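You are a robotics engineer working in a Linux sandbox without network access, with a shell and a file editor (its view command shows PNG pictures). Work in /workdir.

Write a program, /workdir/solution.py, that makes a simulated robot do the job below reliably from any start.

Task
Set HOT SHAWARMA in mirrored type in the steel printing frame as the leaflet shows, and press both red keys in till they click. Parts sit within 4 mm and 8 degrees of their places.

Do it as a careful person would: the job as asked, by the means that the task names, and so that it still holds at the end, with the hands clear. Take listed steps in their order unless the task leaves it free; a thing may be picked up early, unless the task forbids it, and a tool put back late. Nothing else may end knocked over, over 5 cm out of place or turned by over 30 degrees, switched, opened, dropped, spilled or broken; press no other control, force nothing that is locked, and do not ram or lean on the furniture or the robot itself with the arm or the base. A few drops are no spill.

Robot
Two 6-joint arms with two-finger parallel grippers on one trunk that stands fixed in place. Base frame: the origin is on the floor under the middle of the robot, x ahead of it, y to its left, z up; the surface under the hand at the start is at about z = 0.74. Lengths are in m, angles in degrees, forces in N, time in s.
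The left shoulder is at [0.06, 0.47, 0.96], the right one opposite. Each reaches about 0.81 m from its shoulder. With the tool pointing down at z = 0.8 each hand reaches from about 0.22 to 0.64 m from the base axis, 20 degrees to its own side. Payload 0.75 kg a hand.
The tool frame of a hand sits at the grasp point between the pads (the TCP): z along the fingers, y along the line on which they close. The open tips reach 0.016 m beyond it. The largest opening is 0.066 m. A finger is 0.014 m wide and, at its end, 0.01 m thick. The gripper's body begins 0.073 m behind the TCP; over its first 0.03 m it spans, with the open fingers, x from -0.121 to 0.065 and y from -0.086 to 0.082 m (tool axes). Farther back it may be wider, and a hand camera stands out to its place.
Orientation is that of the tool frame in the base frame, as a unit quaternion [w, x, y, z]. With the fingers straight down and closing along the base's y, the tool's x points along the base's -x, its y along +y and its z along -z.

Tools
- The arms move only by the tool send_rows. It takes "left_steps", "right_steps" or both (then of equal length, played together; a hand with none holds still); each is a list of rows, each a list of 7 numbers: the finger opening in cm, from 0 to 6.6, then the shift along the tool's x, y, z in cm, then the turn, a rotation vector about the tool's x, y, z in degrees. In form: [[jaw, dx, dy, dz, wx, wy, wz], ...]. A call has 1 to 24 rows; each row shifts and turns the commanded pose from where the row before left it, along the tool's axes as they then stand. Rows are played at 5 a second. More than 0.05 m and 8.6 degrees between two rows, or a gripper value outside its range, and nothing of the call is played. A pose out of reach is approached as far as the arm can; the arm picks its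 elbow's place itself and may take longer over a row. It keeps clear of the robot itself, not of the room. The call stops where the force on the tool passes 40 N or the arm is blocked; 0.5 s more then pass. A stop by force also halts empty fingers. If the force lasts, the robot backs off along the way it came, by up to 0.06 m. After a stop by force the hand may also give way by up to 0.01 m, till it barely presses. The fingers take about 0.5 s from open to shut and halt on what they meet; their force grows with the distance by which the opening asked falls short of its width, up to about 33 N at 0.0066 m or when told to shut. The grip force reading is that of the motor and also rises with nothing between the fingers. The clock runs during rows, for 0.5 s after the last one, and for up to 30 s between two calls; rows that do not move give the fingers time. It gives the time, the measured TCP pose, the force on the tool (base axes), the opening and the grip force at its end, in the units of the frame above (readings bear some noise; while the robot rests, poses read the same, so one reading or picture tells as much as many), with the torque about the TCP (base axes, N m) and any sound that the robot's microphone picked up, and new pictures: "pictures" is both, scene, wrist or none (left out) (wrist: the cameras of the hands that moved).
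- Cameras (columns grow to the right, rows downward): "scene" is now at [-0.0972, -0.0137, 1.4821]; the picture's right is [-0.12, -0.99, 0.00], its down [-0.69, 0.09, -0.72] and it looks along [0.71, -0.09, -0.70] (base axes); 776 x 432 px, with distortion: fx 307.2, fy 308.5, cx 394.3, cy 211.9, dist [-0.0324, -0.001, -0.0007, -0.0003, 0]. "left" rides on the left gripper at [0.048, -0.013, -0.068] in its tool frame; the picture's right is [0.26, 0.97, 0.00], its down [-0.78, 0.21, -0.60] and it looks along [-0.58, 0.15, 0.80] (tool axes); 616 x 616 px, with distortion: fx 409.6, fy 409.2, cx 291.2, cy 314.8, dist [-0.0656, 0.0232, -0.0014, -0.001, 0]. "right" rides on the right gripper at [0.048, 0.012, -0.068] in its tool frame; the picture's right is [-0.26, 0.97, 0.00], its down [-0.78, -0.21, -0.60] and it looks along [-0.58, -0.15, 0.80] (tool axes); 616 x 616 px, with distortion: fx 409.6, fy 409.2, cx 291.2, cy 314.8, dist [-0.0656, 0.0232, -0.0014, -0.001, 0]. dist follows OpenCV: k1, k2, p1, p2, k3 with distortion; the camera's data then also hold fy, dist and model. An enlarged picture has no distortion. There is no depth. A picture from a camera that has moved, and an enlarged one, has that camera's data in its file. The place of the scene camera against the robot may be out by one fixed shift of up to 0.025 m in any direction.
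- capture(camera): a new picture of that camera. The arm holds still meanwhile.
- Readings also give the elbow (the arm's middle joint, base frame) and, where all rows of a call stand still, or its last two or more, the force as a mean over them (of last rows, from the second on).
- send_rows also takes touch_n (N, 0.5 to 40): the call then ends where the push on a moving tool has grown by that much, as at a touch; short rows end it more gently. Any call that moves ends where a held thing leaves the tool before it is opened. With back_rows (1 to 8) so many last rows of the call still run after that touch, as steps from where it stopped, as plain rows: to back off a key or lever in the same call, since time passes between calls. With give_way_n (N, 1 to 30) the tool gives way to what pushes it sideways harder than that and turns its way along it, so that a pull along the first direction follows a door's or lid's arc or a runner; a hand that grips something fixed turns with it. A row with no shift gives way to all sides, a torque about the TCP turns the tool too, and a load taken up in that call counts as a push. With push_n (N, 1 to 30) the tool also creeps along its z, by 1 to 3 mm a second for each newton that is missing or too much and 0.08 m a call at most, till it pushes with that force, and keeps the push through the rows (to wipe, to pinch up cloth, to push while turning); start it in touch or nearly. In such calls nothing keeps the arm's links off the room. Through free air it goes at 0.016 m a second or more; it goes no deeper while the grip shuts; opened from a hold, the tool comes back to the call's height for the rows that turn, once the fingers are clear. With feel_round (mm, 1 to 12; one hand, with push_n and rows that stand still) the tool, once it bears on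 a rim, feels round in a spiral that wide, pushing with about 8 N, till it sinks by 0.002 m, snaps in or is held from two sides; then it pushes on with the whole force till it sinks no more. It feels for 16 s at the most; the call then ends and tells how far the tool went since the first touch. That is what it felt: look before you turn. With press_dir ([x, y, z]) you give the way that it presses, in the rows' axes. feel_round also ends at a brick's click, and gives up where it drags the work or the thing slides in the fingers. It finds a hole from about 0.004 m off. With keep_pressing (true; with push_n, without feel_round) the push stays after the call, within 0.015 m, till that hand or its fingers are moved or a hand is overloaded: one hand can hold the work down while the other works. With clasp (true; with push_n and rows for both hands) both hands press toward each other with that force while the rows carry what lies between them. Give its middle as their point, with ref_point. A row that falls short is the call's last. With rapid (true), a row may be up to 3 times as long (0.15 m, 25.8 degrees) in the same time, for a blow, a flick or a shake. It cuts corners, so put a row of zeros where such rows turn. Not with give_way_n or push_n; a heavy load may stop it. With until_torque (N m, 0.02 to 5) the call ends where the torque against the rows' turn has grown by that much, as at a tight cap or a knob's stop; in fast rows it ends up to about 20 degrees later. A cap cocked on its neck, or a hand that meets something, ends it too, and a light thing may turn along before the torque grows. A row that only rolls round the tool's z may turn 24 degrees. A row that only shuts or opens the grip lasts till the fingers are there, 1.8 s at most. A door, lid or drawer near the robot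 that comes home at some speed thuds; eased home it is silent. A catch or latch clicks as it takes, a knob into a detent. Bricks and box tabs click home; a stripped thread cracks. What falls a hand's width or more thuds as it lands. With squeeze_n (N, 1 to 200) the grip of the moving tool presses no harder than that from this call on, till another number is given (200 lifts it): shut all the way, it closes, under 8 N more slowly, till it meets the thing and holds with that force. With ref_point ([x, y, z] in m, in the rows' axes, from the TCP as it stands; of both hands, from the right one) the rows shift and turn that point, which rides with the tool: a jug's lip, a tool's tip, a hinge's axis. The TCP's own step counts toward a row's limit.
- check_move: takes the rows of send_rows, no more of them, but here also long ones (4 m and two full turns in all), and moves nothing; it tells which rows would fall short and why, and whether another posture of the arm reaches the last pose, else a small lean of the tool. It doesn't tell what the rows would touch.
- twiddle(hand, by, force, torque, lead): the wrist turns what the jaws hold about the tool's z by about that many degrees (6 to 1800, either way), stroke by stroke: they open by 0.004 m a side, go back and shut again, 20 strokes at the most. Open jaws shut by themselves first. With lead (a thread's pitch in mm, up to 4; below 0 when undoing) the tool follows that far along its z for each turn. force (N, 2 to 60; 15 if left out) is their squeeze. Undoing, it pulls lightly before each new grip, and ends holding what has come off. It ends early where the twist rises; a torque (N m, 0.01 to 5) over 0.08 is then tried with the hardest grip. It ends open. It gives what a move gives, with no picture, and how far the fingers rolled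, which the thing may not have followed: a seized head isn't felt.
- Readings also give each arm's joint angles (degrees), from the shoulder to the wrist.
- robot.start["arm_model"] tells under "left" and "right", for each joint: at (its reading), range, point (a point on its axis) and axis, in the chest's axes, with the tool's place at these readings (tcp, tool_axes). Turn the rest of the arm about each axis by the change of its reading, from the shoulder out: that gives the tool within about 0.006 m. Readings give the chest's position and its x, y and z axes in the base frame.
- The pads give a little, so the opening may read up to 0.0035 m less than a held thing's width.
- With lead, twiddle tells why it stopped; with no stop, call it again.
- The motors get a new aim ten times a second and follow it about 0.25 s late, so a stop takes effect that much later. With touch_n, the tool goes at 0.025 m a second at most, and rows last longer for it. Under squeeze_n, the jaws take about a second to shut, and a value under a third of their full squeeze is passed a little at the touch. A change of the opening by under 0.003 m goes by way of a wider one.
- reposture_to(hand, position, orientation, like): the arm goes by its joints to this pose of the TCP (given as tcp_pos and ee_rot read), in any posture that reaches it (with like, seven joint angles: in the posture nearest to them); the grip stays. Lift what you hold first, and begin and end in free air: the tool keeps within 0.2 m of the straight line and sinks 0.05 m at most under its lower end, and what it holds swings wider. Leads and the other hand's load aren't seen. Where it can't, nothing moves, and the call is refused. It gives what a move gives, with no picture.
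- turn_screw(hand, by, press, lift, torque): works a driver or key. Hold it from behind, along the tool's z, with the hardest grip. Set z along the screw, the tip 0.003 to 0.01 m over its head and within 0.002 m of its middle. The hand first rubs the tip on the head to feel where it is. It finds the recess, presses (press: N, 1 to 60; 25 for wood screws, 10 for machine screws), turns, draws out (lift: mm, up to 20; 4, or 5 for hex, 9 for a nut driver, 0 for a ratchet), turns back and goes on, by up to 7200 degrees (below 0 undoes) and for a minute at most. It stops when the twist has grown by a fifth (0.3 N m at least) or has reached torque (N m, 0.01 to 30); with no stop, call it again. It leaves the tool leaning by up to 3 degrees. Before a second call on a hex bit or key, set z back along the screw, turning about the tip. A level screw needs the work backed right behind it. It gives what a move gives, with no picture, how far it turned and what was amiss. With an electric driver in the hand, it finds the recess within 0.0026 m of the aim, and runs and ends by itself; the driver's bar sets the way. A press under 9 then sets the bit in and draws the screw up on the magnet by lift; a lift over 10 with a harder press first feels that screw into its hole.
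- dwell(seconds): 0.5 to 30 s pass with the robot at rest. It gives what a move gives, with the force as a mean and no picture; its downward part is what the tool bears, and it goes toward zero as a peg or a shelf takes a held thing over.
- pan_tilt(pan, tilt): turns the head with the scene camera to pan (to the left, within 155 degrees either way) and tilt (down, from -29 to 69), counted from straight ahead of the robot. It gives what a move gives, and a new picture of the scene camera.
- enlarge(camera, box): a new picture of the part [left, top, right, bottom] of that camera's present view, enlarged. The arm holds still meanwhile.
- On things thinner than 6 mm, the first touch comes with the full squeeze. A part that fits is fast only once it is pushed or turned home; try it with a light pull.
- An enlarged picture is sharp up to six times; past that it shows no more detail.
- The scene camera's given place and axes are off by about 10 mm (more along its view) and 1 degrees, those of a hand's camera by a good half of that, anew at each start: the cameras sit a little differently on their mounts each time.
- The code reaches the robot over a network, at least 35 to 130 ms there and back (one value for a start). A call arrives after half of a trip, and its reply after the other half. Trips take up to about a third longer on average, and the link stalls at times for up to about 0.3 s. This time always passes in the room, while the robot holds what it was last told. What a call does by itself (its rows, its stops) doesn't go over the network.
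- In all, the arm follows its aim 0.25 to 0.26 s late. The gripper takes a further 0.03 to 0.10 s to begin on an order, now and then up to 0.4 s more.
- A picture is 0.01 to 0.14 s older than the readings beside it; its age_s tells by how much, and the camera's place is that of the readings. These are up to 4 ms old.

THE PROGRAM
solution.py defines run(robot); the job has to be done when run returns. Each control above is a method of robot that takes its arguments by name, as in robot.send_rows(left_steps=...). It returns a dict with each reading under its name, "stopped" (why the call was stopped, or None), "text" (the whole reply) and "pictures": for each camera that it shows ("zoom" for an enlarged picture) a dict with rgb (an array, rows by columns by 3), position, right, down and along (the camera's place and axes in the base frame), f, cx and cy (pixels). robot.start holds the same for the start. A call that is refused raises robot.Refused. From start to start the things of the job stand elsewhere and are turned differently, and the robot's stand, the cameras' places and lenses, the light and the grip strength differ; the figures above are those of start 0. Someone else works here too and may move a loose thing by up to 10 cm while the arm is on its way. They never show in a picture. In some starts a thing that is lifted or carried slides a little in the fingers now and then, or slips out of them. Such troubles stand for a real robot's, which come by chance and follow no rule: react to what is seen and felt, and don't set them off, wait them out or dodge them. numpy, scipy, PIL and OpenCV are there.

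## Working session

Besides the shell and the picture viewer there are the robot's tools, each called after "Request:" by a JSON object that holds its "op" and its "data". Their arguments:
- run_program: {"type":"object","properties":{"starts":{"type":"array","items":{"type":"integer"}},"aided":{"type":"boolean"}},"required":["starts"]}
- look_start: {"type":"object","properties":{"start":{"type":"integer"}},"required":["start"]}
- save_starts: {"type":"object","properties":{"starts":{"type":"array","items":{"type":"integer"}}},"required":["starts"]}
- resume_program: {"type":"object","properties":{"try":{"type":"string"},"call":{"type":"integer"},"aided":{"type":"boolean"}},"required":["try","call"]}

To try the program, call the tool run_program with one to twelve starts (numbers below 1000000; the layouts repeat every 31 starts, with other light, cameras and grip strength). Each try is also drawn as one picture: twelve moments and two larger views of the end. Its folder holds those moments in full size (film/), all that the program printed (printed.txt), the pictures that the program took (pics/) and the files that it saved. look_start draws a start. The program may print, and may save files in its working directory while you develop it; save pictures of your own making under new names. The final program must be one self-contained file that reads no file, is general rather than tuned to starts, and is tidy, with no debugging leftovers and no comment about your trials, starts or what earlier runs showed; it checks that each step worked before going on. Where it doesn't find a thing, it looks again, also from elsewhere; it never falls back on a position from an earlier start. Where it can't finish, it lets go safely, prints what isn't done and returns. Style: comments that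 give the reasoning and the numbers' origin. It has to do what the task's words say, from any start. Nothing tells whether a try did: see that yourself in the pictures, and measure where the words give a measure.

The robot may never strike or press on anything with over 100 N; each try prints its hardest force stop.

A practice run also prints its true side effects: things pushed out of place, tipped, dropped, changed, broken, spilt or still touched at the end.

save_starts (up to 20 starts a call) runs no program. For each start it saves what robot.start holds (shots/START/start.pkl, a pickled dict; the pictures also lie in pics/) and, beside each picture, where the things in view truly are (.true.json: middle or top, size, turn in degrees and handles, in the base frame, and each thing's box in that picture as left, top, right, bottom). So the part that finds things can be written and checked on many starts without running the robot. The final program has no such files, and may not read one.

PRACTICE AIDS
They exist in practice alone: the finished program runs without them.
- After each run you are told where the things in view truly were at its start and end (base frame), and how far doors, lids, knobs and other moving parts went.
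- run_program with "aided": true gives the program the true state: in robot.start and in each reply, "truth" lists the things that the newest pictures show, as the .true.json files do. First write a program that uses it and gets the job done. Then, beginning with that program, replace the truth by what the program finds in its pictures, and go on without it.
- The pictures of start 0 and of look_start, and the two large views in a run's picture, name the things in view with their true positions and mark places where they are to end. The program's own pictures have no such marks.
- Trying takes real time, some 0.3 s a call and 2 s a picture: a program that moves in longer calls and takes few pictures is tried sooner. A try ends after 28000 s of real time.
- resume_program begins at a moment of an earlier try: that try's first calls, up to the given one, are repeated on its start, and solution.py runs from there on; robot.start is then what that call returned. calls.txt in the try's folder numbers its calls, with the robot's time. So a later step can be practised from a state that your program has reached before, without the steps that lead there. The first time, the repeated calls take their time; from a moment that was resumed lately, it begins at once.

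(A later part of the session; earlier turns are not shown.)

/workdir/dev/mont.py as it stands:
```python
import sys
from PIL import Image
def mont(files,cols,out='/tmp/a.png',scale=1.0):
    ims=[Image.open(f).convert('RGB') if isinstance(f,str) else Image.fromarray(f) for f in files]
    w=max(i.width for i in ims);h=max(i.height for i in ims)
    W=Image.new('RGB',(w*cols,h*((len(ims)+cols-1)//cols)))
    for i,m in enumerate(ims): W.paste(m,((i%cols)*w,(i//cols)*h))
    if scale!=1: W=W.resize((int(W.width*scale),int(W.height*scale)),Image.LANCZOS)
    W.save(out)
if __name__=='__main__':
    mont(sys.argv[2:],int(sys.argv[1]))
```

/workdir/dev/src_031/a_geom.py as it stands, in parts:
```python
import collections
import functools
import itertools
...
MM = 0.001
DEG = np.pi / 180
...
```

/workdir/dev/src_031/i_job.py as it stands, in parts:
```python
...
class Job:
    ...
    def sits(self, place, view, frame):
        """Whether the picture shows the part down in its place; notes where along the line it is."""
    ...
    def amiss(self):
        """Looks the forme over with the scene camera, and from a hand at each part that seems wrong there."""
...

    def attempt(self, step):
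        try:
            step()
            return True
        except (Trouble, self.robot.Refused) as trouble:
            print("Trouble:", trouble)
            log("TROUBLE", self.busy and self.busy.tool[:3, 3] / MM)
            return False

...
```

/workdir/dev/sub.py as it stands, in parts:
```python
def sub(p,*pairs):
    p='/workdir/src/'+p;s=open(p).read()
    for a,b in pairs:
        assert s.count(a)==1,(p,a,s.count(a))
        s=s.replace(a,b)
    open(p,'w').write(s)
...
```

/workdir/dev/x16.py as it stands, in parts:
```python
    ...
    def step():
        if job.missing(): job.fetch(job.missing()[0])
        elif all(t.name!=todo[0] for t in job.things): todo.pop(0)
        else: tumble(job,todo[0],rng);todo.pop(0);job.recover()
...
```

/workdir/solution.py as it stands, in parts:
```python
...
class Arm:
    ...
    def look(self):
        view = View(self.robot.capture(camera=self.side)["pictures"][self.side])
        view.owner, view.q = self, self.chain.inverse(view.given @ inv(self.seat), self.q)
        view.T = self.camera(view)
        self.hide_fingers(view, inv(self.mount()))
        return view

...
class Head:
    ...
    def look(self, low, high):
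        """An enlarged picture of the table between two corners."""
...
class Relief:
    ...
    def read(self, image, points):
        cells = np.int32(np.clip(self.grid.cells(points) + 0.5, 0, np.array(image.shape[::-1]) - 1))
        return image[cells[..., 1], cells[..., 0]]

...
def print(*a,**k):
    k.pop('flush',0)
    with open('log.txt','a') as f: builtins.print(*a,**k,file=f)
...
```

Request:
{"op": "run_program", "data": {"starts": [98,99,100,101,102,103,104,105], "aided": true}}

```text
start 98: the program ran to its end; ended at 694 s after 501 calls; force stops 0; side effects: none; picture: runs/032_start98/film.png
truly, at the start (base frame, m): steel printing frame middle [0.324, 0.061, 0.749], turned -90.0 degrees; yellow spacing bar middle [0.343, -0.103, 0.746], turned -4.0 degrees; spit picture block middle [0.578, -0.004, 0.752], turned -146.0 degrees; letter h block middle [0.584, 0.228, 0.752], turned 129.0 degrees; letter o block middle [0.52, 0.207, 0.752], turned 56.0 degrees; letter t block middle [0.417, 0.067, 0.752], turned -61.0 degrees; spit picture block middle [0.299, 0.228, 0.752], turned -80.0 degrees; letter s block middle [0.385, -0.19, 0.752], turned 106.0 degrees; letter h block middle [0.243, -0.176, 0.752], turned 99.0 degrees; letter a block middle [0.565, 0.065, 0.752], turned 101.0 degrees; letter w block middle [0.325, -0.186, 0.752], turned 69.0 degrees; letter a block middle [0.476, -0.135, 0.752], turned -9.0 degrees; letter r block middle [0.524, -0.184, 0.752], turned 179.0 degrees; letter m block middle [0.451, 0.128, 0.752], turned -167.0 degrees; letter a block middle [0.457, 0.311, 0.752], turned -174.0 degrees; red locking key middle [0.472, 0.079, 0.75], turned -98.0 degrees
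truly, at the end (base frame, m): steel printing frame middle [0.325, 0.06, 0.749], turned -90.0 degrees; yellow spacing bar middle [0.325, 0.06, 0.752], turned -90.0 degrees; spit picture block middle [0.348, 0.106, 0.758], turned -90.0 degrees; letter h block middle [0.348, 0.036, 0.758], turned -90.0 degrees; letter o block middle [0.348, 0.054, 0.758], turned 90.0 degrees; letter t block middle [0.348, 0.071, 0.758], turned -90.0 degrees; spit picture block middle [0.348, -0.001, 0.758], turned 90.0 degrees; letter s block middle [0.301, -0.021, 0.758], turned -90.0 degrees; letter h block middle [0.301, -0.004, 0.758], turned -90.0 degrees; letter a block middle [0.302, 0.123, 0.758], turned -90.0 degrees; letter w block middle [0.301, 0.039, 0.758], turned -90.0 degrees; letter a block middle [0.301, 0.015, 0.758], turned -90.0 degrees; letter r block middle [0.301, 0.081, 0.758], turned -90.0 degrees; letter m block middle [0.301, 0.101, 0.758], turned -90.0 degrees; letter a block middle [0.301, 0.062, 0.758], turned -90.0 degrees; red locking key middle [0.348, 0.142, 0.756], turned -90.0 degrees
DONE [] []

start 99: the program ran to its end; ended at 697 s after 509 calls; force stops 0; side effects: none; picture: runs/032_start99/film.png
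truly, at the start (base frame, m): steel printing frame middle [0.29, -0.069, 0.749], turned -90.0 degrees; yellow spacing bar middle [0.392, -0.127, 0.746], turned 85.0 degrees; spit picture block middle [0.392, 0.13, 0.752], turned -103.0 degrees; letter h block middle [0.607, -0.076, 0.752], turned -8.0 degrees; letter o block middle [0.453, 0.029, 0.752], turned 10.0 degrees; letter t block middle [0.479, -0.247, 0.752], turned 97.0 degrees; spit picture block middle [0.574, 0.278, 0.752], turned 50.0 degrees; letter s block middle [0.312, 0.151, 0.752], turned -165.0 degrees; letter h block middle [0.296, 0.206, 0.752], turned -148.0 degrees; letter a block middle [0.454, 0.081, 0.752], turned -75.0 degrees; letter w block middle [0.606, -0.134, 0.752], turned 78.0 degrees; letter a block middle [0.418, -0.273, 0.752], turned -109.0 degrees; letter r block middle [0.575, -0.26, 0.752], turned 3.0 degrees; letter m block middle [0.606, 0.183, 0.752], turned -141.0 degrees; letter a block middle [0.253, 0.123, 0.752], turned 128.0 degrees; red locking key middle [0.399, 0.068, 0.75], turned -159.0 degrees
truly, at the end (base frame, m): steel printing frame middle [0.29, -0.069, 0.749], turned -90.0 degrees; yellow spacing bar middle [0.29, -0.07, 0.752], turned 90.0 degrees; spit picture block middle [0.314, -0.13, 0.758], turned 90.0 degrees; letter h block middle [0.267, -0.133, 0.758], turned -90.0 degrees; letter o block middle [0.314, -0.075, 0.758], turned -90.0 degrees; letter t block middle [0.313, -0.058, 0.758], turned -90.0 degrees; spit picture block middle [0.313, -0.023, 0.758], turned -90.0 degrees; letter s block middle [0.267, -0.15, 0.758], turned -90.0 degrees; letter h block middle [0.314, -0.094, 0.758], turned 90.0 degrees; letter a block middle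 [0.267, -0.068, 0.758], turned -90.0 degrees; letter w block middle [0.267, -0.091, 0.758], turned -90.0 degrees; letter a block middle [0.267, -0.115, 0.758], turned -90.0 degrees; letter r block middle [0.267, -0.049, 0.758], turned -90.0 degrees; letter m block middle [0.267, -0.029, 0.758], turned -90.0 degrees; letter a block middle [0.267, -0.007, 0.758], turned -90.0 degrees; red locking key middle [0.313, 0.013, 0.756], turned -89.0 degrees
DONE [] []

start 100: the program ran to its end; ended at 652 s after 489 calls; force stops 0; side effects: none; picture: runs/032_start100/film.png
truly, at the start (base frame, m): steel printing frame middle [0.292, -0.034, 0.749], turned -102.0 degrees; yellow spacing bar middle [0.361, -0.177, 0.746], turned 1.0 degrees; spit picture block middle [0.41, 0.007, 0.752], turned -176.0 degrees; letter h block middle [0.433, -0.29, 0.752], turned 110.0 degrees; letter o block middle [0.445, 0.169, 0.752], turned -5.0 degrees; letter t block middle [0.545, -0.121, 0.752], turned 98.0 degrees; spit picture block middle [0.486, -0.03, 0.752], turned -28.0 degrees; letter s block middle [0.376, -0.252, 0.752], turned 35.0 degrees; letter h block middle [0.522, -0.237, 0.752], turned -134.0 degrees; letter a block middle [0.524, 0.04, 0.752], turned -158.0 degrees; letter w block middle [0.408, -0.109, 0.752], turned -22.0 degrees; letter a block middle [0.279, -0.246, 0.752], turned -140.0 degrees; letter r block middle [0.601, -0.136, 0.752], turned -17.0 degrees; letter m block middle [0.584, 0.021, 0.752], turned -46.0 degrees; letter a block middle [0.279, 0.122, 0.752], turned 131.0 degrees; red locking key middle [0.37, 0.174, 0.75], turned -126.0 degrees
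truly, at the end (base frame, m): steel printing frame middle [0.292, -0.034, 0.749], turned -102.0 degrees; yellow spacing bar middle [0.292, -0.034, 0.752], turned 78.0 degrees; spit picture block middle [0.302, -0.099, 0.758], turned 78.0 degrees; letter h block middle [0.31, -0.063, 0.758], turned -102.0 degrees; letter o block middle [0.314, -0.045, 0.758], turned -102.0 degrees; letter t block middle [0.318, -0.028, 0.758], turned -103.0 degrees; spit picture block middle [0.325, 0.006, 0.758], turned -103.0 degrees; letter s block middle [0.252, -0.108, 0.758], turned 78.0 degrees; letter h block middle [0.255, -0.091, 0.758], turned -103.0 degrees; letter a block middle [0.283, 0.033, 0.758], turned -103.0 degrees; letter w block middle [0.265, -0.05, 0.758], turned -103.0 degrees; letter a block middle [0.259, -0.073, 0.758], turned -103.0 degrees; letter r block middle [0.274, -0.009, 0.758], turned -103.0 degrees; letter m block middle [0.279, 0.011, 0.758], turned -103.0 degrees; letter a block middle [0.27, -0.027, 0.758], turned -103.0 degrees; red locking key middle [0.333, 0.041, 0.756], turned -102.0 degrees
DONE [] []

start 101: the program ran to its end; ended at 746 s after 547 calls; force stops 0; side effects: none; picture: runs/032_start101/film.png
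truly, at the start (base frame, m): steel printing frame middle [0.273, -0.052, 0.749], turned -86.0 degrees; yellow spacing bar middle [0.353, -0.209, 0.746], turned 13.0 degrees; spit picture block middle [0.41, -0.124, 0.752], turned -19.0 degrees; letter h block middle [0.578, -0.008, 0.752], turned -74.0 degrees; letter o block middle [0.482, -0.174, 0.752], turned 147.0 degrees; letter t block middle [0.403, -0.062, 0.752], turned 102.0 degrees; spit picture block middle [0.36, 0.121, 0.752], turned -102.0 degrees; letter s block middle [0.456, 0.127, 0.752], turned -96.0 degrees; letter h block middle [0.55, -0.251, 0.752], turned -66.0 degrees; letter a block middle [0.439, 0.081, 0.752], turned 137.0 degrees; letter w block middle [0.446, 0.023, 0.752], turned -165.0 degrees; letter a block middle [0.426, -0.283, 0.752], turned 66.0 degrees; letter r block middle [0.559, -0.083, 0.752], turned 149.0 degrees; letter m block middle [0.565, 0.117, 0.752], turned 62.0 degrees; letter a block middle [0.354, 0.207, 0.752], turned 123.0 degrees; red locking key middle [0.296, 0.115, 0.75], turned -63.0 degrees
truly, at the end (base frame, m): steel printing frame middle [0.273, -0.052, 0.749], turned -86.0 degrees; yellow spacing bar middle [0.273, -0.052, 0.752], turned 94.0 degrees; spit picture block middle [0.301, -0.111, 0.758], turned 94.0 degrees; letter h block middle [0.254, -0.117, 0.758], turned 94.0 degrees; letter o block middle [0.297, -0.056, 0.758], turned -86.0 degrees; letter t block middle [0.295, -0.039, 0.758], turned -86.0 degrees; spit picture block middle [0.293, -0.004, 0.758], turned -86.0 degrees; letter s block middle [0.255, -0.134, 0.758], turned -86.0 degrees; letter h block middle [0.298, -0.075, 0.758], turned 94.0 degrees; letter a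 block middle [0.245, 0.009, 0.758], turned -86.0 degrees; letter w block middle [0.251, -0.075, 0.758], turned -86.0 degrees; letter a block middle [0.253, -0.098, 0.758], turned -86.0 degrees; letter r block middle [0.248, -0.033, 0.758], turned -86.0 degrees; letter m block middle [0.246, -0.013, 0.758], turned -86.0 degrees; letter a block middle [0.249, -0.052, 0.758], turned -86.0 degrees; red locking key middle [0.29, 0.031, 0.756], turned -86.0 degrees
DONE [] []

start 102: the program ran to its end; ended at 728 s after 520 calls; force stops 0; side effects: none; picture: runs/032_start102/film.png
truly, at the start (base frame, m): steel printing frame middle [0.31, 0.005, 0.749], turned -90.0 degrees; yellow spacing bar middle [0.347, -0.17, 0.746], turned 1.0 degrees; spit picture block middle [0.554, 0.252, 0.752], turned 62.0 degrees; letter h block middle [0.41, -0.12, 0.752], turned 128.0 degrees; letter o block middle [0.451, -0.013, 0.752], turned -64.0 degrees; letter t block middle [0.253, -0.121, 0.752], turned 92.0 degrees; spit picture block middle [0.296, 0.197, 0.752], turned -113.0 degrees; letter s block middle [0.355, 0.18, 0.752], turned -117.0 degrees; letter h block middle [0.501, -0.227, 0.752], turned -21.0 degrees; letter a block middle [0.356, 0.241, 0.752], turned -41.0 degrees; letter w block middle [0.557, -0.187, 0.752], turned -49.0 degrees; letter a block middle [0.424, -0.216, 0.752], turned 62.0 degrees; letter r block middle [0.402, -0.06, 0.752], turned -78.0 degrees; letter m block middle [0.584, 0.064, 0.752], turned -165.0 degrees; letter a block middle [0.406, 0.115, 0.752], turned 133.0 degrees; red locking key middle [0.521, 0.052, 0.75], turned -156.0 degrees
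truly, at the end (base frame, m): steel printing frame middle [0.31, 0.005, 0.749], turned -90.0 degrees; yellow spacing bar middle [0.31, 0.005, 0.752], turned 90.0 degrees; spit picture block middle [0.334, 0.051, 0.758], turned -90.0 degrees; letter h block middle [0.334, -0.02, 0.758], turned 90.0 degrees; letter o block middle [0.334, -0.001, 0.758], turned -90.0 degrees; letter t block middle [0.334, 0.016, 0.758], turned -90.0 degrees; spit picture block middle [0.334, -0.056, 0.758], turned 90.0 degrees; letter s block middle [0.287, -0.076, 0.758], turned -90.0 degrees; letter h block middle [0.287, -0.059, 0.758], turned -90.0 degrees; letter a block middle [0.287, -0.04, 0.758], turned -90.0 degrees; letter w block middle [0.287, -0.017, 0.758], turned -90.0 degrees; letter a block middle [0.287, 0.007, 0.758], turned -90.0 degrees; letter r block middle [0.287, 0.025, 0.758], turned -90.0 degrees; letter m block middle [0.287, 0.046, 0.758], turned -90.0 degrees; letter a block middle [0.287, 0.068, 0.758], turned -90.0 degrees; red locking key middle [0.287, 0.087, 0.756], turned 90.0 degrees
DONE [] []

start 103: the program ran to its end; ended at 711 s after 534 calls; force stops 0; side effects: none; picture: runs/032_start103/film.png
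truly, at the start (base frame, m): steel printing frame middle [0.345, 0.011, 0.749], turned -99.0 degrees; yellow spacing bar middle [0.448, -0.173, 0.746], turned -178.0 degrees; spit picture block middle [0.48, 0.072, 0.752], turned 130.0 degrees; letter h block middle [0.383, -0.224, 0.752], turned 76.0 degrees; letter o block middle [0.542, 0.222, 0.752], turned -75.0 degrees; letter t block middle [0.544, -0.114, 0.752], turned -157.0 degrees; spit picture block middle [0.463, 0.231, 0.752], turned -17.0 degrees; letter s block middle [0.639, 0.112, 0.752], turned -33.0 degrees; letter h block middle [0.534, 0.157, 0.752], turned 127.0 degrees; letter a block middle [0.383, 0.182, 0.752], turned -74.0 degrees; letter w block middle [0.668, -0.153, 0.752], turned -113.0 degrees; letter a block middle [0.571, -0.22, 0.752], turned 54.0 degrees; letter r block middle [0.468, 0.143, 0.752], turned 144.0 degrees; letter m block middle [0.63, -0.057, 0.752], turned -33.0 degrees; letter a block middle [0.592, 0.113, 0.752], turned 93.0 degrees; red locking key middle [0.645, 0.229, 0.75], turned -161.0 degrees
truly, at the end (base frame, m): steel printing frame middle [0.345, 0.011, 0.749], turned -99.0 degrees; yellow spacing bar middle [0.345, 0.011, 0.752], turned -99.0 degrees; spit picture block middle [0.359, -0.054, 0.758], turned 81.0 degrees; letter h block middle [0.312, -0.049, 0.758], turned 81.0 degrees; letter o block middle [0.367, 0.001, 0.758], turned -99.0 degrees; letter t block middle [0.37, 0.017, 0.758], turned -99.0 degrees; spit picture block middle [0.376, 0.052, 0.758], turned -99.0 degrees; letter s block middle [0.31, -0.066, 0.758], turned -99.0 degrees; letter h block middle [0.365, -0.018, 0.758], turned 81.0 degrees; letter a block middle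 [0.315, -0.03, 0.758], turned -99.0 degrees; letter w block middle [0.319, -0.007, 0.758], turned -99.0 degrees; letter a block middle [0.323, 0.016, 0.758], turned -99.0 degrees; letter r block middle [0.325, 0.034, 0.758], turned -99.0 degrees; letter m block middle [0.328, 0.055, 0.758], turned -99.0 degrees; letter a block middle [0.332, 0.076, 0.758], turned -99.0 degrees; red locking key middle [0.381, 0.088, 0.756], turned 81.0 degrees
DONE [] []

start 104: the program ran to its end; ended at 651 s after 475 calls; force stops 0; side effects: none; picture: runs/032_start104/film.png
truly, at the start (base frame, m): steel printing frame middle [0.285, -0.039, 0.749], turned -89.0 degrees; yellow spacing bar middle [0.321, -0.253, 0.746], turned 2.0 degrees; spit picture block middle [0.446, -0.181, 0.752], turned 178.0 degrees; letter h block middle [0.522, -0.034, 0.752], turned -140.0 degrees; letter o block middle [0.612, 0.205, 0.752], turned -74.0 degrees; letter t block middle [0.463, -0.268, 0.752], turned 24.0 degrees; spit picture block middle [0.32, 0.177, 0.752], turned -116.0 degrees; letter s block middle [0.441, -0.054, 0.752], turned 9.0 degrees; letter h block middle [0.605, -0.04, 0.752], turned 76.0 degrees; letter a block middle [0.468, 0.0, 0.752], turned -166.0 degrees; letter w block middle [0.379, -0.083, 0.752], turned 158.0 degrees; letter a block middle [0.52, -0.235, 0.752], turned -133.0 degrees; letter r block middle [0.308, -0.183, 0.752], turned 147.0 degrees; letter m block middle [0.405, 0.203, 0.752], turned -167.0 degrees; letter a block middle [0.377, 0.077, 0.752], turned -38.0 degrees; red locking key middle [0.412, -0.011, 0.75], turned 110.0 degrees
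truly, at the end (base frame, m): steel printing frame middle [0.285, -0.039, 0.749], turned -89.0 degrees; yellow spacing bar middle [0.285, -0.04, 0.752], turned 91.0 degrees; spit picture block middle [0.309, -0.1, 0.758], turned 91.0 degrees; letter h block middle [0.309, -0.064, 0.758], turned -89.0 degrees; letter o block middle [0.308, -0.045, 0.758], turned -89.0 degrees; letter t block middle [0.308, -0.028, 0.758], turned -89.0 degrees; spit picture block middle [0.308, 0.007, 0.758], turned -89.0 degrees; letter s block middle [0.263, -0.121, 0.758], turned 91.0 degrees; letter h block middle [0.262, -0.104, 0.758], turned 91.0 degrees; letter a block middle [0.261, 0.023, 0.758], turned -89.0 degrees; letter w block middle [0.261, -0.061, 0.758], turned -89.0 degrees; letter a block middle [0.262, -0.085, 0.758], turned -89.0 degrees; letter r block middle [0.261, -0.019, 0.758], turned -89.0 degrees; letter m block middle [0.261, 0.001, 0.758], turned -89.0 degrees; letter a block middle [0.261, -0.038, 0.758], turned -89.0 degrees; red locking key middle [0.307, 0.043, 0.756], turned 91.0 degrees
DONE [] []

start 105: the program ran to its end; ended at 711 s after 499 calls; force stops 0; side effects: none; picture: runs/032_start105/film.png
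truly, at the start (base frame, m): steel printing frame middle [0.346, 0.037, 0.749], turned 113.0 degrees; yellow spacing bar middle [0.398, -0.158, 0.746], turned -20.0 degrees; spit picture block middle [0.545, -0.212, 0.752], turned 79.0 degrees; letter h block middle [0.604, -0.242, 0.752], turned -167.0 degrees; letter o block middle [0.463, 0.24, 0.752], turned -48.0 degrees; letter t block middle [0.533, -0.081, 0.752], turned -126.0 degrees; spit picture block middle [0.387, 0.209, 0.752], turned -40.0 degrees; letter s block middle [0.454, -0.24, 0.752], turned 110.0 degrees; letter h block middle [0.6, 0.171, 0.752], turned -40.0 degrees; letter a block middle [0.574, 0.075, 0.752], turned 112.0 degrees; letter w block middle [0.628, -0.176, 0.752], turned 106.0 degrees; letter a block middle [0.604, -0.082, 0.752], turned 9.0 degrees; letter r block middle [0.469, 0.129, 0.752], turned 107.0 degrees; letter m block middle [0.378, 0.273, 0.752], turned -89.0 degrees; letter a block middle [0.525, 0.13, 0.752], turned 98.0 degrees; red locking key middle [0.232, 0.258, 0.75], turned -138.0 degrees
truly, at the end (base frame, m): steel printing frame middle [0.346, 0.038, 0.749], turned 113.0 degrees; yellow spacing bar middle [0.345, 0.038, 0.752], turned 113.0 degrees; spit picture block middle [0.342, -0.014, 0.758], turned 113.0 degrees; letter h block middle [0.342, 0.105, 0.758], turned 113.0 degrees; letter o block middle [0.322, 0.034, 0.758], turned -67.0 degrees; letter t block middle [0.328, 0.019, 0.758], turned 113.0 degrees; spit picture block middle [0.3, 0.085, 0.758], turned -67.0 degrees; letter s block middle [0.336, 0.121, 0.758], turned 113.0 degrees; letter h block middle [0.314, 0.051, 0.758], turned -67.0 degrees; letter a block middle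 [0.367, 0.045, 0.758], turned 113.0 degrees; letter w block middle [0.358, 0.066, 0.758], turned 113.0 degrees; letter a block middle [0.391, -0.012, 0.758], turned 113.0 degrees; letter r block middle [0.374, 0.028, 0.758], turned 113.0 degrees; letter m block middle [0.382, 0.009, 0.758], turned 113.0 degrees; letter a block middle [0.349, 0.088, 0.758], turned 113.0 degrees; red locking key middle [0.399, -0.029, 0.756], turned -68.0 degrees
DONE [] []
```

```bash
cd /workdir; for d in runs/032_*; do echo $d $(grep -c '^plan' $d/log.txt) $(grep -c '^steps' $d/log.txt); grep -E "JUDGE|Trouble|STOP|^time" $d/log.txt; done; cat runs/032_start98/printed.txt | tail -20
```

```text
runs/032_start100 20 16
Trouble: the fingers do not get down beside the spit
time 830.0713396072388
JUDGE ['key [-2.1  0.9  0. ] 0', 'key [-2.1 48.1  0. ] 0']
runs/032_start101 24 16
Trouble: the spit does not stand as it seemed to
Trouble: the fingers do not get down beside the M
time 935.963222026825
JUDGE ['key [-1.8 46.3  0. ] 0']
runs/032_start102 19 18
Trouble: the O does not stand as it seemed to
time 894.1328032016754
JUDGE ['key [ -2.2 -46.6   0. ] 0', 'key [-2.2  0.6  0. ] 0']
runs/032_start103 20 17
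Trouble: the key has slid too far in the fingers
time 918.0354073047638
JUDGE ['key [-1.9 47.1  0. ] 0']
runs/032_start104 19 16
time 831.8451437950134
JUDGE ['key [-1.8 47.  -0. ] 0']
runs/032_start105 21 16
Trouble: the M does not stand as it seemed to
time 882.3778638839722
JUDGE ['key [ -2.6 -46.2  -0. ] -1', 'key [-2.6  1.  -0. ] -1']
runs/032_start98 19 17
Trouble: the fingers do not get down beside the H
time 886.2168252468109
JUDGE ['key [-2.2 -0.6  0. ] 0', 'key [-2.2 46.6  0. ] 0']
runs/032_start99 19 16
Trouble: a key does not click
Trouble: a key does not click
time 886.4703991413116
JUDGE ['key [-2.2 -0.6  0. ] 1', 'key [-2.2 46.6  0. ] 1']
DONE [] []
```

View /workdir/runs/032_start105/film.png

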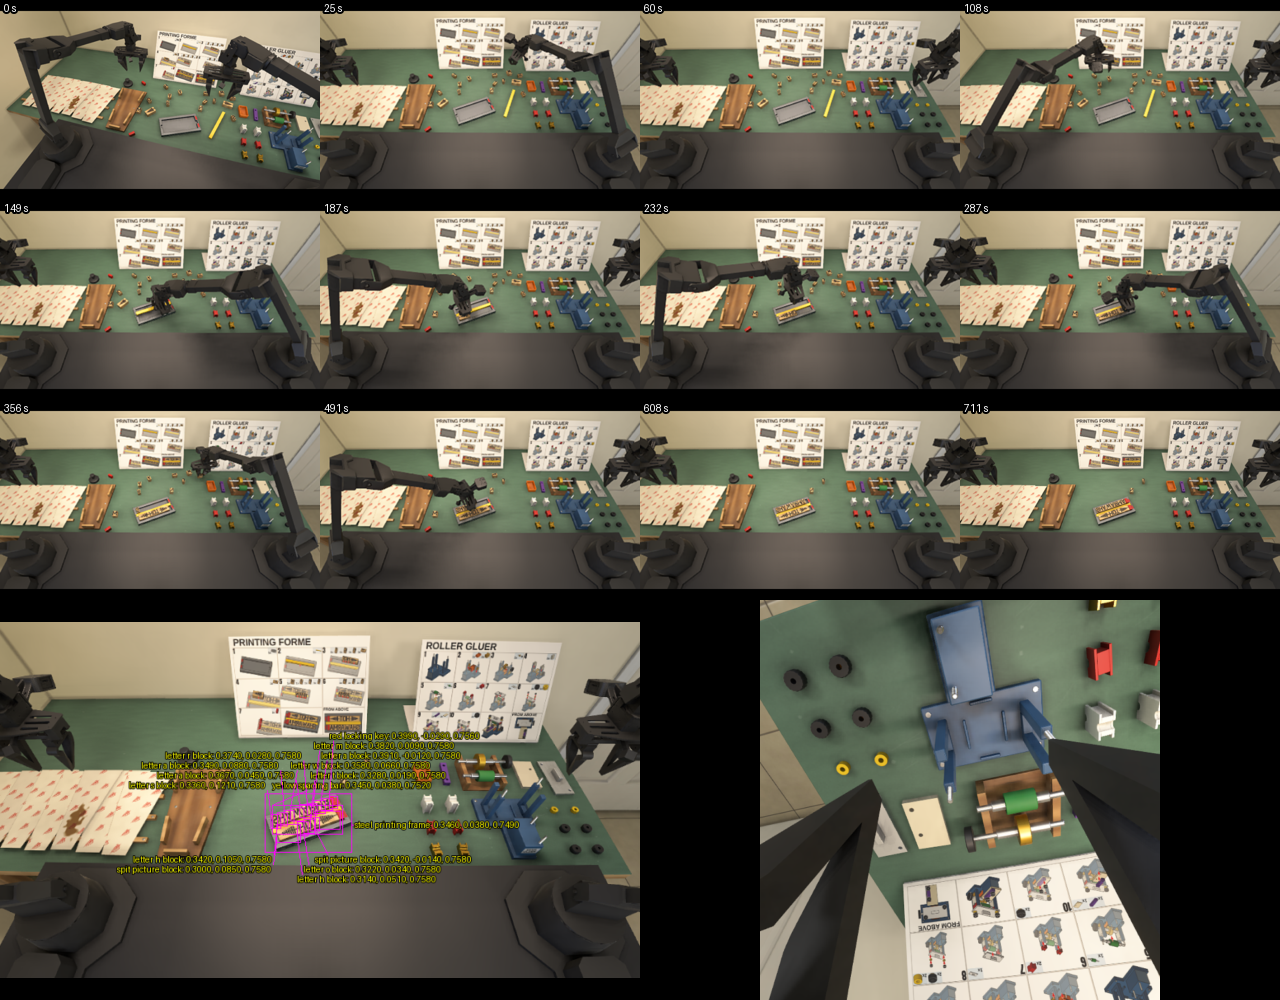

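```bash
cd /workdir; grep -nE "^(press|Trouble|plan key|steps|frame|held key|placed)" runs/032_start99/log.txt | tail -60; grep -hE "^press" runs/032_start{98,100,101,102,103,104,105}/log.txt
```

```text
170:press right 2 9 [0.4 1.7 0.5] [-2.  -4.3 10.2] 0
171:press right 2 14 [0.6 2.  0.4] [-3.8 -6.7 16.7] 0
172:Trouble: a key does not click
174:frame #59 f 0.75/492 [ 0.9 -2.3  0.5 -0.   0.1 -1.8]
176:frame #60 f 0.77/492 [ 0.  -0.2  1.   0.1  0.  -0. ]
177:placed #60 spit 0.96/190 [ 0.3  0.   0.1  0.2 -0.1  0.1]
178:placed #60 H 0.93/80 [-1.   0.1 -0.2 -0.4  0.7 -0. ]
179:placed #60 O 1.00/84 [-0.9 -0.  -0.3 -0.8  0.5 -0.1]
180:placed #60 T 0.94/48 [-1.  -0.1  0.  -0.1  0.6 -0. ]
181:placed #60 spit 0.88/190 [-1.4 -0.   0.2 -0.1  0.3  0.1]
182:placed #60 S 1.00/72 [ 0.5  0.  -0.1  0.4 -0.4  0. ]
183:placed #60 H 0.93/80 [ 0.7  0.1 -0.2 -0.  -0.8  0.1]
184:placed #60 A 0.96/75 [-0.5  0.2 -0.1 -0.2  0.3  0. ]
185:placed #60 W 0.92/104 [-0.6  0.1  0.1 -0.1  0.4  0.1]
186:placed #60 A 0.99/75 [-0.5  0.3  0.  -0.4 -0.  -0. ]
187:placed #60 R 0.96/82 [-0.6  0.3  0.  -0.3  0.2  0.3]
188:placed #60 M 0.93/106 [-0.7  0.3  0.1 -0.1  0.3  0.1]
189:placed #60 A 0.95/75 [-0.6  0.3  0.2  0.   0.   0.1]
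190:frame #61 f 0.79/240 [-0.5  1.1  1.3 -0.2 -0.3 -0.1]
191:press left 0 -1 [-0.1 -0.1  3.4] [-1.9  2.6  1. ] 0
192:press left 0 2 [0.2 0.2 1.2] [0.3 0.9 8.4] 1
193:frame #62 f 0.79/262 [-0.7  0.1  1.4 -0.  -0.2  0.2]
194:press left 0 -1 [ 0.3 -1.3  2.4] [0.1 1.4 0.7] 1
195:press left 0 2 [ 0.5 -2.   1.1] [ 0.7 -0.7  1.8] 1
196:press left 0 5 [ 0.3 -1.7  0.6] [-0.8  0.7  6.8] 1
197:press left 0 9 [ 0.6 -2.4  0.5] [-1.2  2.4 14.9] 1
198:press left 0 14 [ 1.1 -3.5  0.3] [-2.2  4.3 18.2] 1
199:Trouble: a key does not click
201:frame #63 f 0.75/492 [ 1.1 -2.3  0.4 -0.   0.1 -1.8]
203:frame #64 f 0.76/492 [-0.  -0.3  1.   0.1  0.  -0. ]
204:placed #64 spit 0.94/190 [ 0.5  0.1  0.1  0.2 -0.2  0.1]
205:placed #64 H 0.94/80 [-1.1  0.  -0.3 -0.4  0.7 -0. ]
206:placed #64 O 0.98/84 [-1.  -0.  -0.3 -0.8  0.4 -0.1]
207:placed #64 T 0.98/48 [-1.1 -0.2 -0.1 -0.5  0.5 -0.1]
208:placed #64 spit 0.90/190 [-1.5 -0.   0.1 -0.2  0.2  0.1]
209:placed #64 S 1.00/72 [ 0.6  0.  -0.1  0.4 -0.4 -0.1]
210:placed #64 H 0.89/80 [ 0.7  0.1 -0.3  0.1 -0.8 -0. ]
211:placed #64 A 0.96/75 [-0.6  0.2 -0.1 -0.2  0.3 -0.2]
212:placed #64 W 0.89/104 [-0.6  0.1  0.1  0.1  0.4 -0. ]
213:placed #64 A 0.97/75 [-0.5  0.2 -0.  -0.4  0.  -0.2]
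214:placed #64 R 0.91/82 [-0.6  0.4  0.1 -0.   0.2 -0. ]
215:placed #64 M 0.93/106 [-0.7  0.4  0.2 -0.1  0.3 -0.3]
216:placed #64 A 0.97/75 [-0.7  0.4  0.1 -0.4  0.1 -0.2]
217:frame #65 f 0.80/153 [-0.4  0.7 -0.6 -0.2  0.2  0.1]
218:press right 2 -1 [1.3 2.5 3.8] [-0.1 -1.3  0.6] 0
219:press right 2 2 [-0.   1.6  0.8] [-0.5  2.6  5.9] 1
220:frame #66 f 0.72/492 [ 0.4 -0.6  1.   0.1 -0.  -0.1]
221:placed #66 spit 0.95/190 [ 0.6  0.1  0.   0.2 -0.2  0. ]
222:placed #66 H 1.00/80 [-1.2  0.2 -0.1 -0.1  0.7 -0. ]
223:placed #66 O 1.00/84 [-1.1  0.1 -0.2 -0.5  0.5 -0. ]
224:placed #66 T 0.94/48 [-1.1 -0.2 -0.1 -0.1  0.4  0.1]
225:placed #66 spit 0.96/190 [-1.5 -0.1  0.1 -0.3  0.2  0.1]
226:placed #66 S 0.96/72 [ 0.7 -0.   0.   0.1 -0.4  0.1]
227:placed #66 H 0.99/80 [ 0.8  0.1 -0.3  0.2 -0.8  0. ]
228:placed #66 A 0.97/75 [-0.7  0.3  0.   0.1  0.4  0. ]
229:placed #66 W 0.92/104 [-0.7  0.2  0.1  0.2  0.3 -0. ]
230:placed #66 A 0.96/75 [-0.6  0.3  0.  -0.3  0.  -0.2]
231:placed #66 R 0.96/82 [-0.7  0.3  0.1 -0.1  0.2  0.2]
232:placed #66 M 0.94/106 [-0.7  0.4  0.1 -0.2  0.2 -0.2]
233:placed #66 A 0.97/75 [-0.7  0.4  0.2 -0.3  0.  -0.2]
press left 0 -1 [-0.2 -0.8  1.7] [0.3 0.6 2.1] 1
press left 0 -1 [0.  0.2 2. ] [0.3 1.1 2.1] 1
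press left 0 2 [0.3 0.5 0.6] [-1.4  2.8  7.2] 2
press left 0 -1 [0.1 0.1 1.5] [-1.2  1.5  4.1] 1
press left 0 -1 [ 0.2 -0.9  1.9] [-0.1  0.4  3.5] 1
press left 0 2 [ 0.2 -0.9  1.1] [0.  3.3 7.3] 2
press right 2 -1 [-0.5  2.   2.9] [1.6 3.  0. ] 0
press right 2 2 [0.1 1.6 1.8] [-1.2 -0.2  8. ] 1
press right 2 -1 [-0.2  1.1  2.4] [-0.4  0.1  2.7] 1
press right 2 2 [-0.1  1.3  1.4] [-0.3 -1.7  6.9] 2
press left 0 -1 [-1.3 -1.1  2.1] [-0.8  0.9  4.7] 0
press left 0 2 [-1.4 -1.   1.3] [-1.5  1.5  7.2] 1
press left 0 -1 [-0.8 -0.5  1.9] [-0.2  0.1  2.6] 1
press left 0 2 [-1.  -0.5  1. ] [-3.6  4.1  9.7] 2
press left 0 -1 [-0.2 -1.2  2.7] [1.3 1.3 3.3] 0
press left 0 2 [-0.2 -1.   1.6] [-1.   2.3 12.7] 1
press left 0 -1 [0.6 0.5 2.5] [-0.1  0.6  3.3] 1
press left 0 2 [0.6 0.4 1.4] [-3.7  5.6  7.2] 2
press left 0 -1 [-0.6 -1.8  2.9] [-0.8  0.7  2.3] 0
press left 0 2 [-0.6 -1.7  1.7] [ 0.2 -0.5 10.2] 1
press left 0 -1 [-0.4 -0.8  0.9] [-0.5  0.5  1.7] 1
press left 0 2 [-0.8 -0.9  0. ] [-1.3  2.5  5.3] 2
press right 0 -1 [ 0.6 -1.   2.2] [0.  0.2 1.7] 0
press right 0 2 [ 0.6 -0.9  1.2] [-1.7 -6.4  4.6] 1
press right 0 -1 [ 0.  -0.2  1.9] [0.3 1.  2.9] 1
press right 0 2 [0.5 1.3 1.2] [-0.6 -2.3  2.3] 2
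```

```bash
cd /workdir; sed -n 150,172p runs/032_start99/log.txt; ls runs/032_start99/ | head -80 | tr '\n' ' '; python3 dev/mont.py 3 runs/032_start99/v0{57,58,60,61,62,65}.jpg
```

```text
frame #56 f 0.81/199 [-0.6  0.9  0.6 -0.  -0.   0.2]
steps [-9.1 -4.7 17.6] [ 1.1 -3.4 16.7] [ 0.3 -3.2 10.8] [ 1.   0.1 11.4] [ 0.5 -0.4  7.9] [0.5 0.3 5.6] -2.2
frame #57 f 0.74/492 [ 0.7 -1.   0.6  0.   0.  -0.1]
placed #57 spit 0.93/190 [ 0.3  0.   0.1  0.1 -0.2  0. ]
placed #57 H 0.97/80 [-0.9  0.1 -0.2 -0.3  0.7 -0. ]
placed #57 O 0.99/84 [-0.9  0.1 -0.2 -0.6  0.5 -0.1]
placed #57 T 0.96/48 [-1.  -0.1  0.  -0.   0.5 -0. ]
placed #57 spit 0.94/190 [-1.4 -0.1  0.2 -0.2  0.3  0. ]
placed #57 S 1.00/72 [ 0.4 -0.1  0.1  0.  -0.3  0.1]
placed #57 H 0.95/80 [ 0.6  0.1 -0.2 -0.1 -0.8  0. ]
placed #57 A 0.95/75 [-0.5  0.3  0.1  0.2  0.4 -0.1]
placed #57 W 0.91/104 [-0.5  0.2  0.2  0.1  0.3  0.1]
placed #57 A 0.96/75 [-0.4  0.4  0.1 -0.   0.  -0.1]
placed #57 R 0.89/82 [-0.5  0.5  0.3  0.4  0.1  0.3]
placed #57 M 0.94/106 [-0.5  0.4  0.2  0.1  0.2 -0. ]
placed #57 A 0.92/75 [-0.5  0.3  0.1 -0.1 -0.  -0.1]
frame #58 f 0.79/154 [-1.   0.8 -0.9 -0.2  0.4  0.1]
press right 2 -1 [-0.4  0.7  3. ] [-2.1 -3.3  0.2] 0
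press right 2 2 [-0.   1.   0.9] [-2.  -2.3  4. ] 0
press right 2 5 [0.1 1.  0.9] [-1.1 -2.2  5.1] 0
press right 2 9 [0.4 1.7 0.5] [-2.  -4.3 10.2] 0
press right 2 14 [0.6 2.  0.4] [-3.8 -6.7 16.7] 0
Trouble: a key does not click
cal.st calls.txt end.st film film.png fits.pkl log.txt pics printed.txt solution.py v001.jpg v002.jpg v003.jpg v004.jpg v005.jpg v006.jpg v007.jpg v008.jpg v009.jpg v010.jpg v011.jpg v012.jpg v013.jpg v014.jpg v015.jpg v016.jpg v017.jpg v018.jpg v019.jpg v020.jpg v021.jpg v022.jpg v023.jpg v024.jpg v025.jpg v026.jpg v027.jpg v028.jpg v029.jpg v030.jpg v031.jpg v032.jpg v033.jpg v034.jpg v035.jpg v036.jpg v037.jpg v038.jpg v039.jpg v040.jpg v041.jpg v042.jpg v043.jpg v044.jpg v045.jpg v046.jpg v047.jpg v048.jpg v049.jpg v050.jpg v051.jpg v052.jpg v053.jpg v054.jpg v055.jpg v056.jpg v057.jpg v058.jpg v059.jpg v060.jpg v061.jpg v062.jpg v063.jpg v064.jpg v065.jpg v066.jpg 
```

View /tmp/a.png

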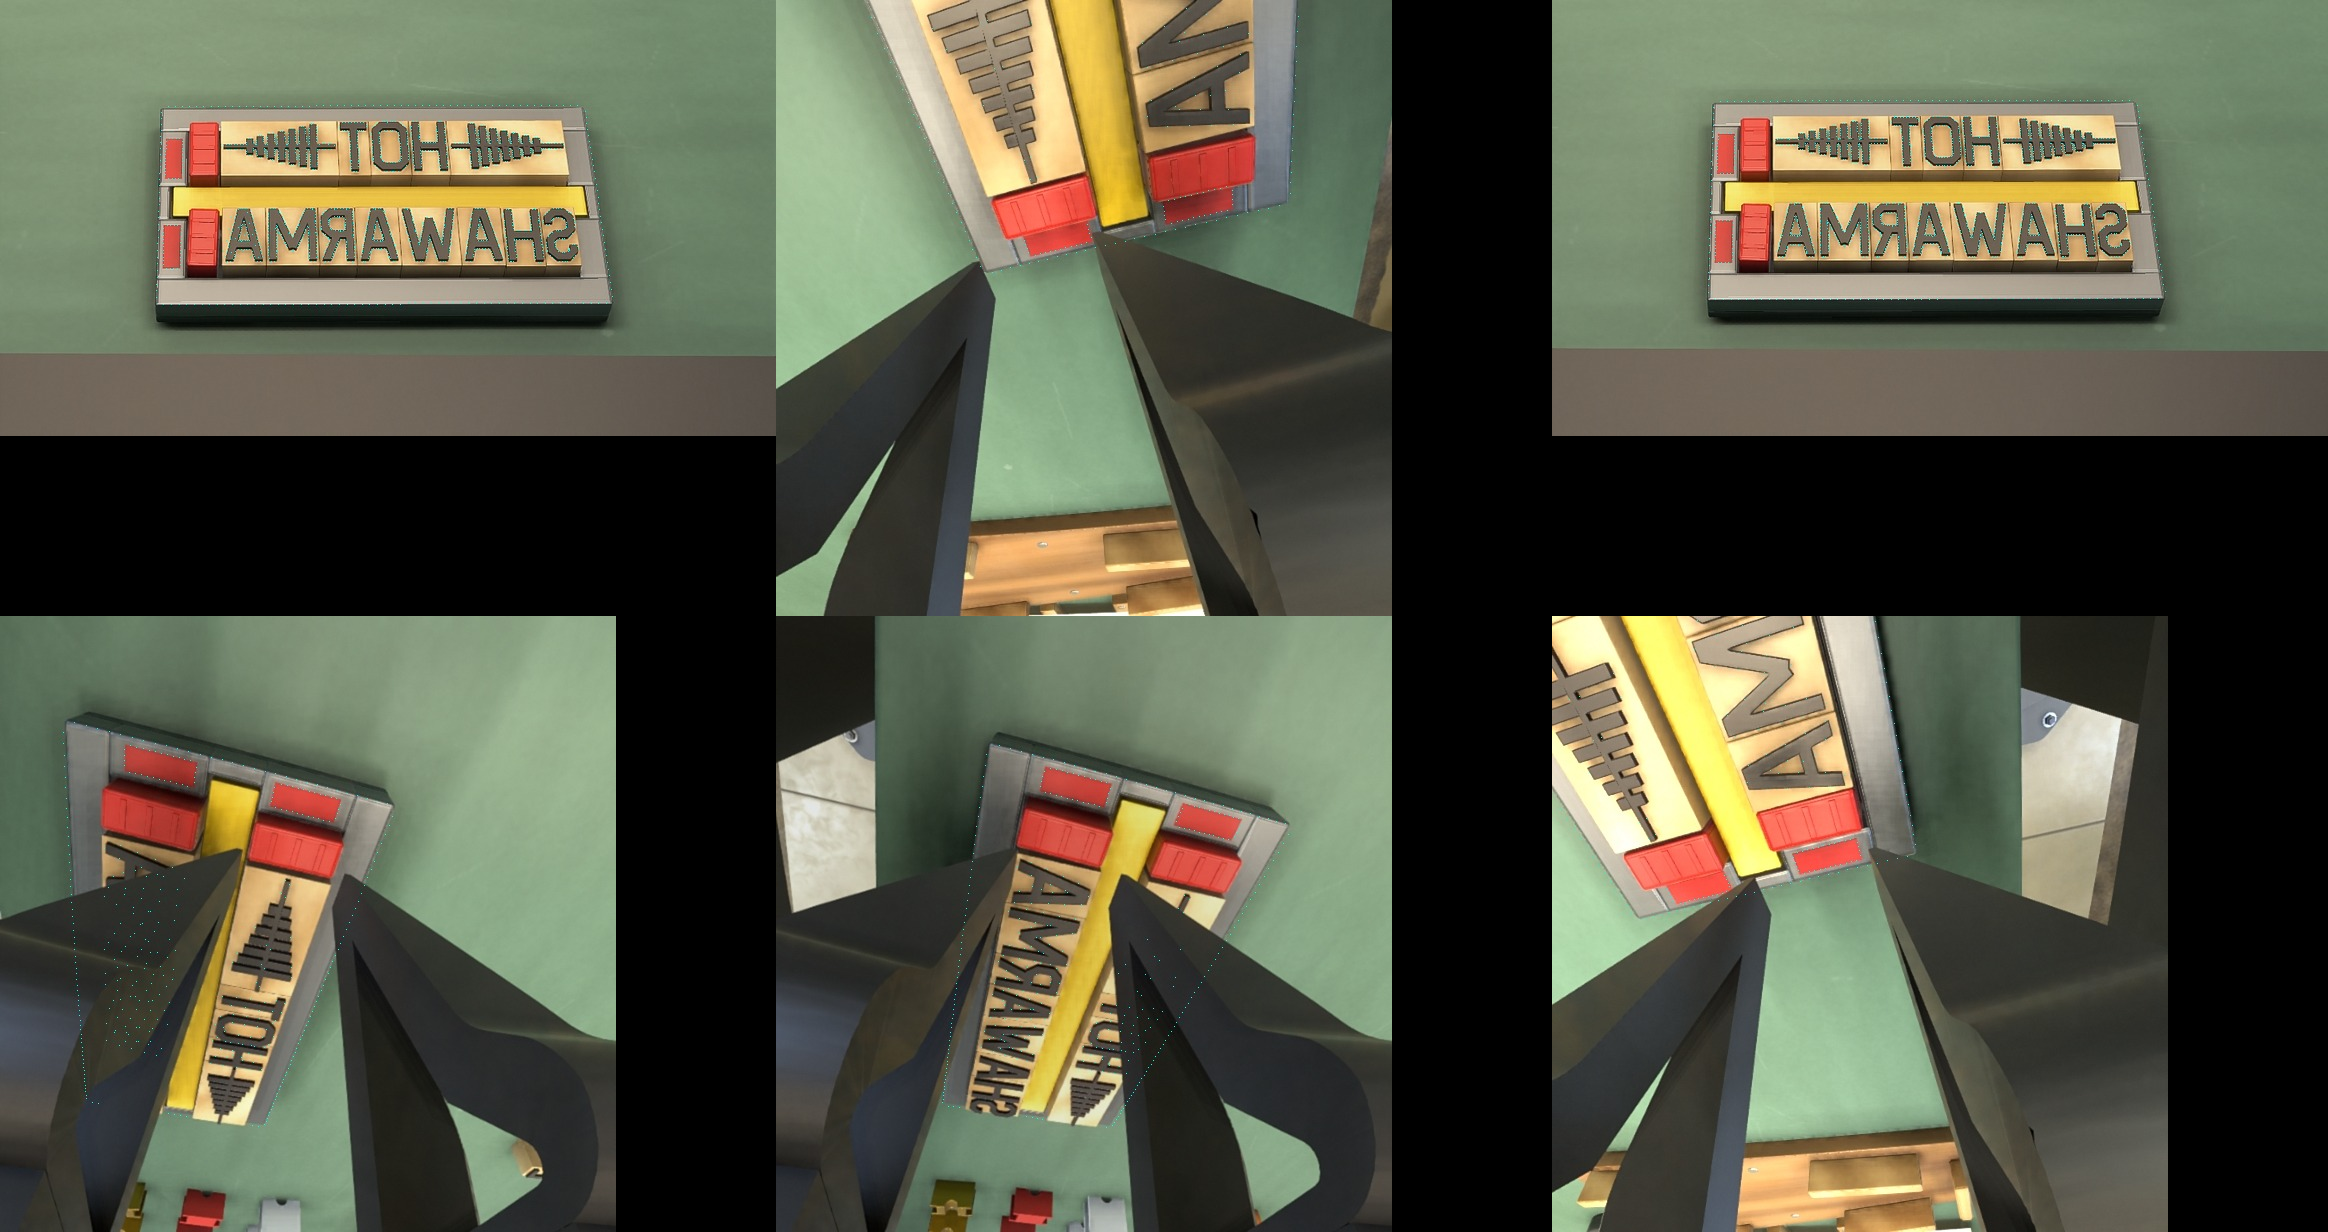

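```bash
cd /workdir; export PYTHONPATH=dev:$PYTHONPATH; python3 - <<'EOF'
from sub import *
sub('a_geom.py',("import collections\n",'''"""Sets HOT SHAWARMA in mirrored type in the printing frame, and locks both lines with the red keys.

The slots leave 0.6 mm of play, while the arms are soft and read their poses degrees amiss. So:

1. The scene camera finds the frame and the parts, and each hand looks at the blocks from eight
   postures. One fit over all these pictures tells where the fingers and cameras truly are.
2. The parts go in in the leaflet's order: the bar, the upper line, the lower line, the keys. Each is
   looked at again just before it is gripped, and in the fingers. One that no hand can both take
   and set is first put down where it can be gripped better.
3. A part is rolled into its slot and feels for the walls; a picture then shows whether it sits.
4. Each key is pressed till its click is heard, and the whole forme gets a last look.

After any mishap the robot frees its hand, looks the table over anew and goes on from what it sees.
Lengths are in metres and angles in radians, unless MM or DEG or a comment says otherwise.
"""

import collections
'''))
sub('i_job.py',('''    def attempt(self, step):
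        try:
            step()
            return True
        except (Trouble, self.robot.Refused) as trouble:
''','''    def attempt(self, step):
        """Whether a step worked out. A picture that is too poor to compute with is a trouble like any other."""
        try:
            step()
            return True
        except (Trouble, self.robot.Refused, ValueError, cv2.error) as trouble:
'''))
EOF
dev/mk.sh; python3 - <<'EOF'
import ast,re,collections
src=open('solution.py').read();t=ast.parse(src)
words=collections.Counter(re.findall(r'[A-Za-z_]\w*',re.sub(r'#.*','',re.sub(r'""".*?"""','',src,flags=re.S))))
print([w for w,c in words.items() if c==1 and any((isinstance(n,(ast.FunctionDef,ast.ClassDef)) and n.name==w) or (isinstance(n,ast.Name) and isinstance(n.ctx,ast.Store) and n.id==w) or (isinstance(n,ast.Attribute) and isinstance(n.ctx,ast.Store) and n.attr==w) or (isinstance(n,ast.alias) and n.name==w) for n in ast.walk(t))])
for f in ast.walk(t):
    if isinstance(f,ast.FunctionDef):
        st={n.id for n in ast.walk(f) if isinstance(n,ast.Name) and isinstance(n.ctx,ast.Store)}|{a.arg for a in f.args.args}
        ld={n.id for n in ast.walk(f) if isinstance(n,ast.Name) and isinstance(n.ctx,ast.Load)}
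        if st-ld-{'_','self'}: print(f.name,st-ld)
st={n.attr for n in ast.walk(t) if isinstance(n,ast.Attribute) and isinstance(n.ctx,ast.Store)}
ld={n.attr for n in ast.walk(t) if isinstance(n,ast.Attribute) and isinstance(n.ctx,ast.Load)}
print(st-ld)
L=src.split('\n');print(len(L),collections.Counter(len(l)//10*10 for l in L if len(l)>=120))
print([l for l in L if re.search(r'\blog\(',l) and 'np.log' not in l])
EOF
```

```text
['numpy']
set()
2087 Counter({120: 36, 130: 16, 140: 2})
[]
```

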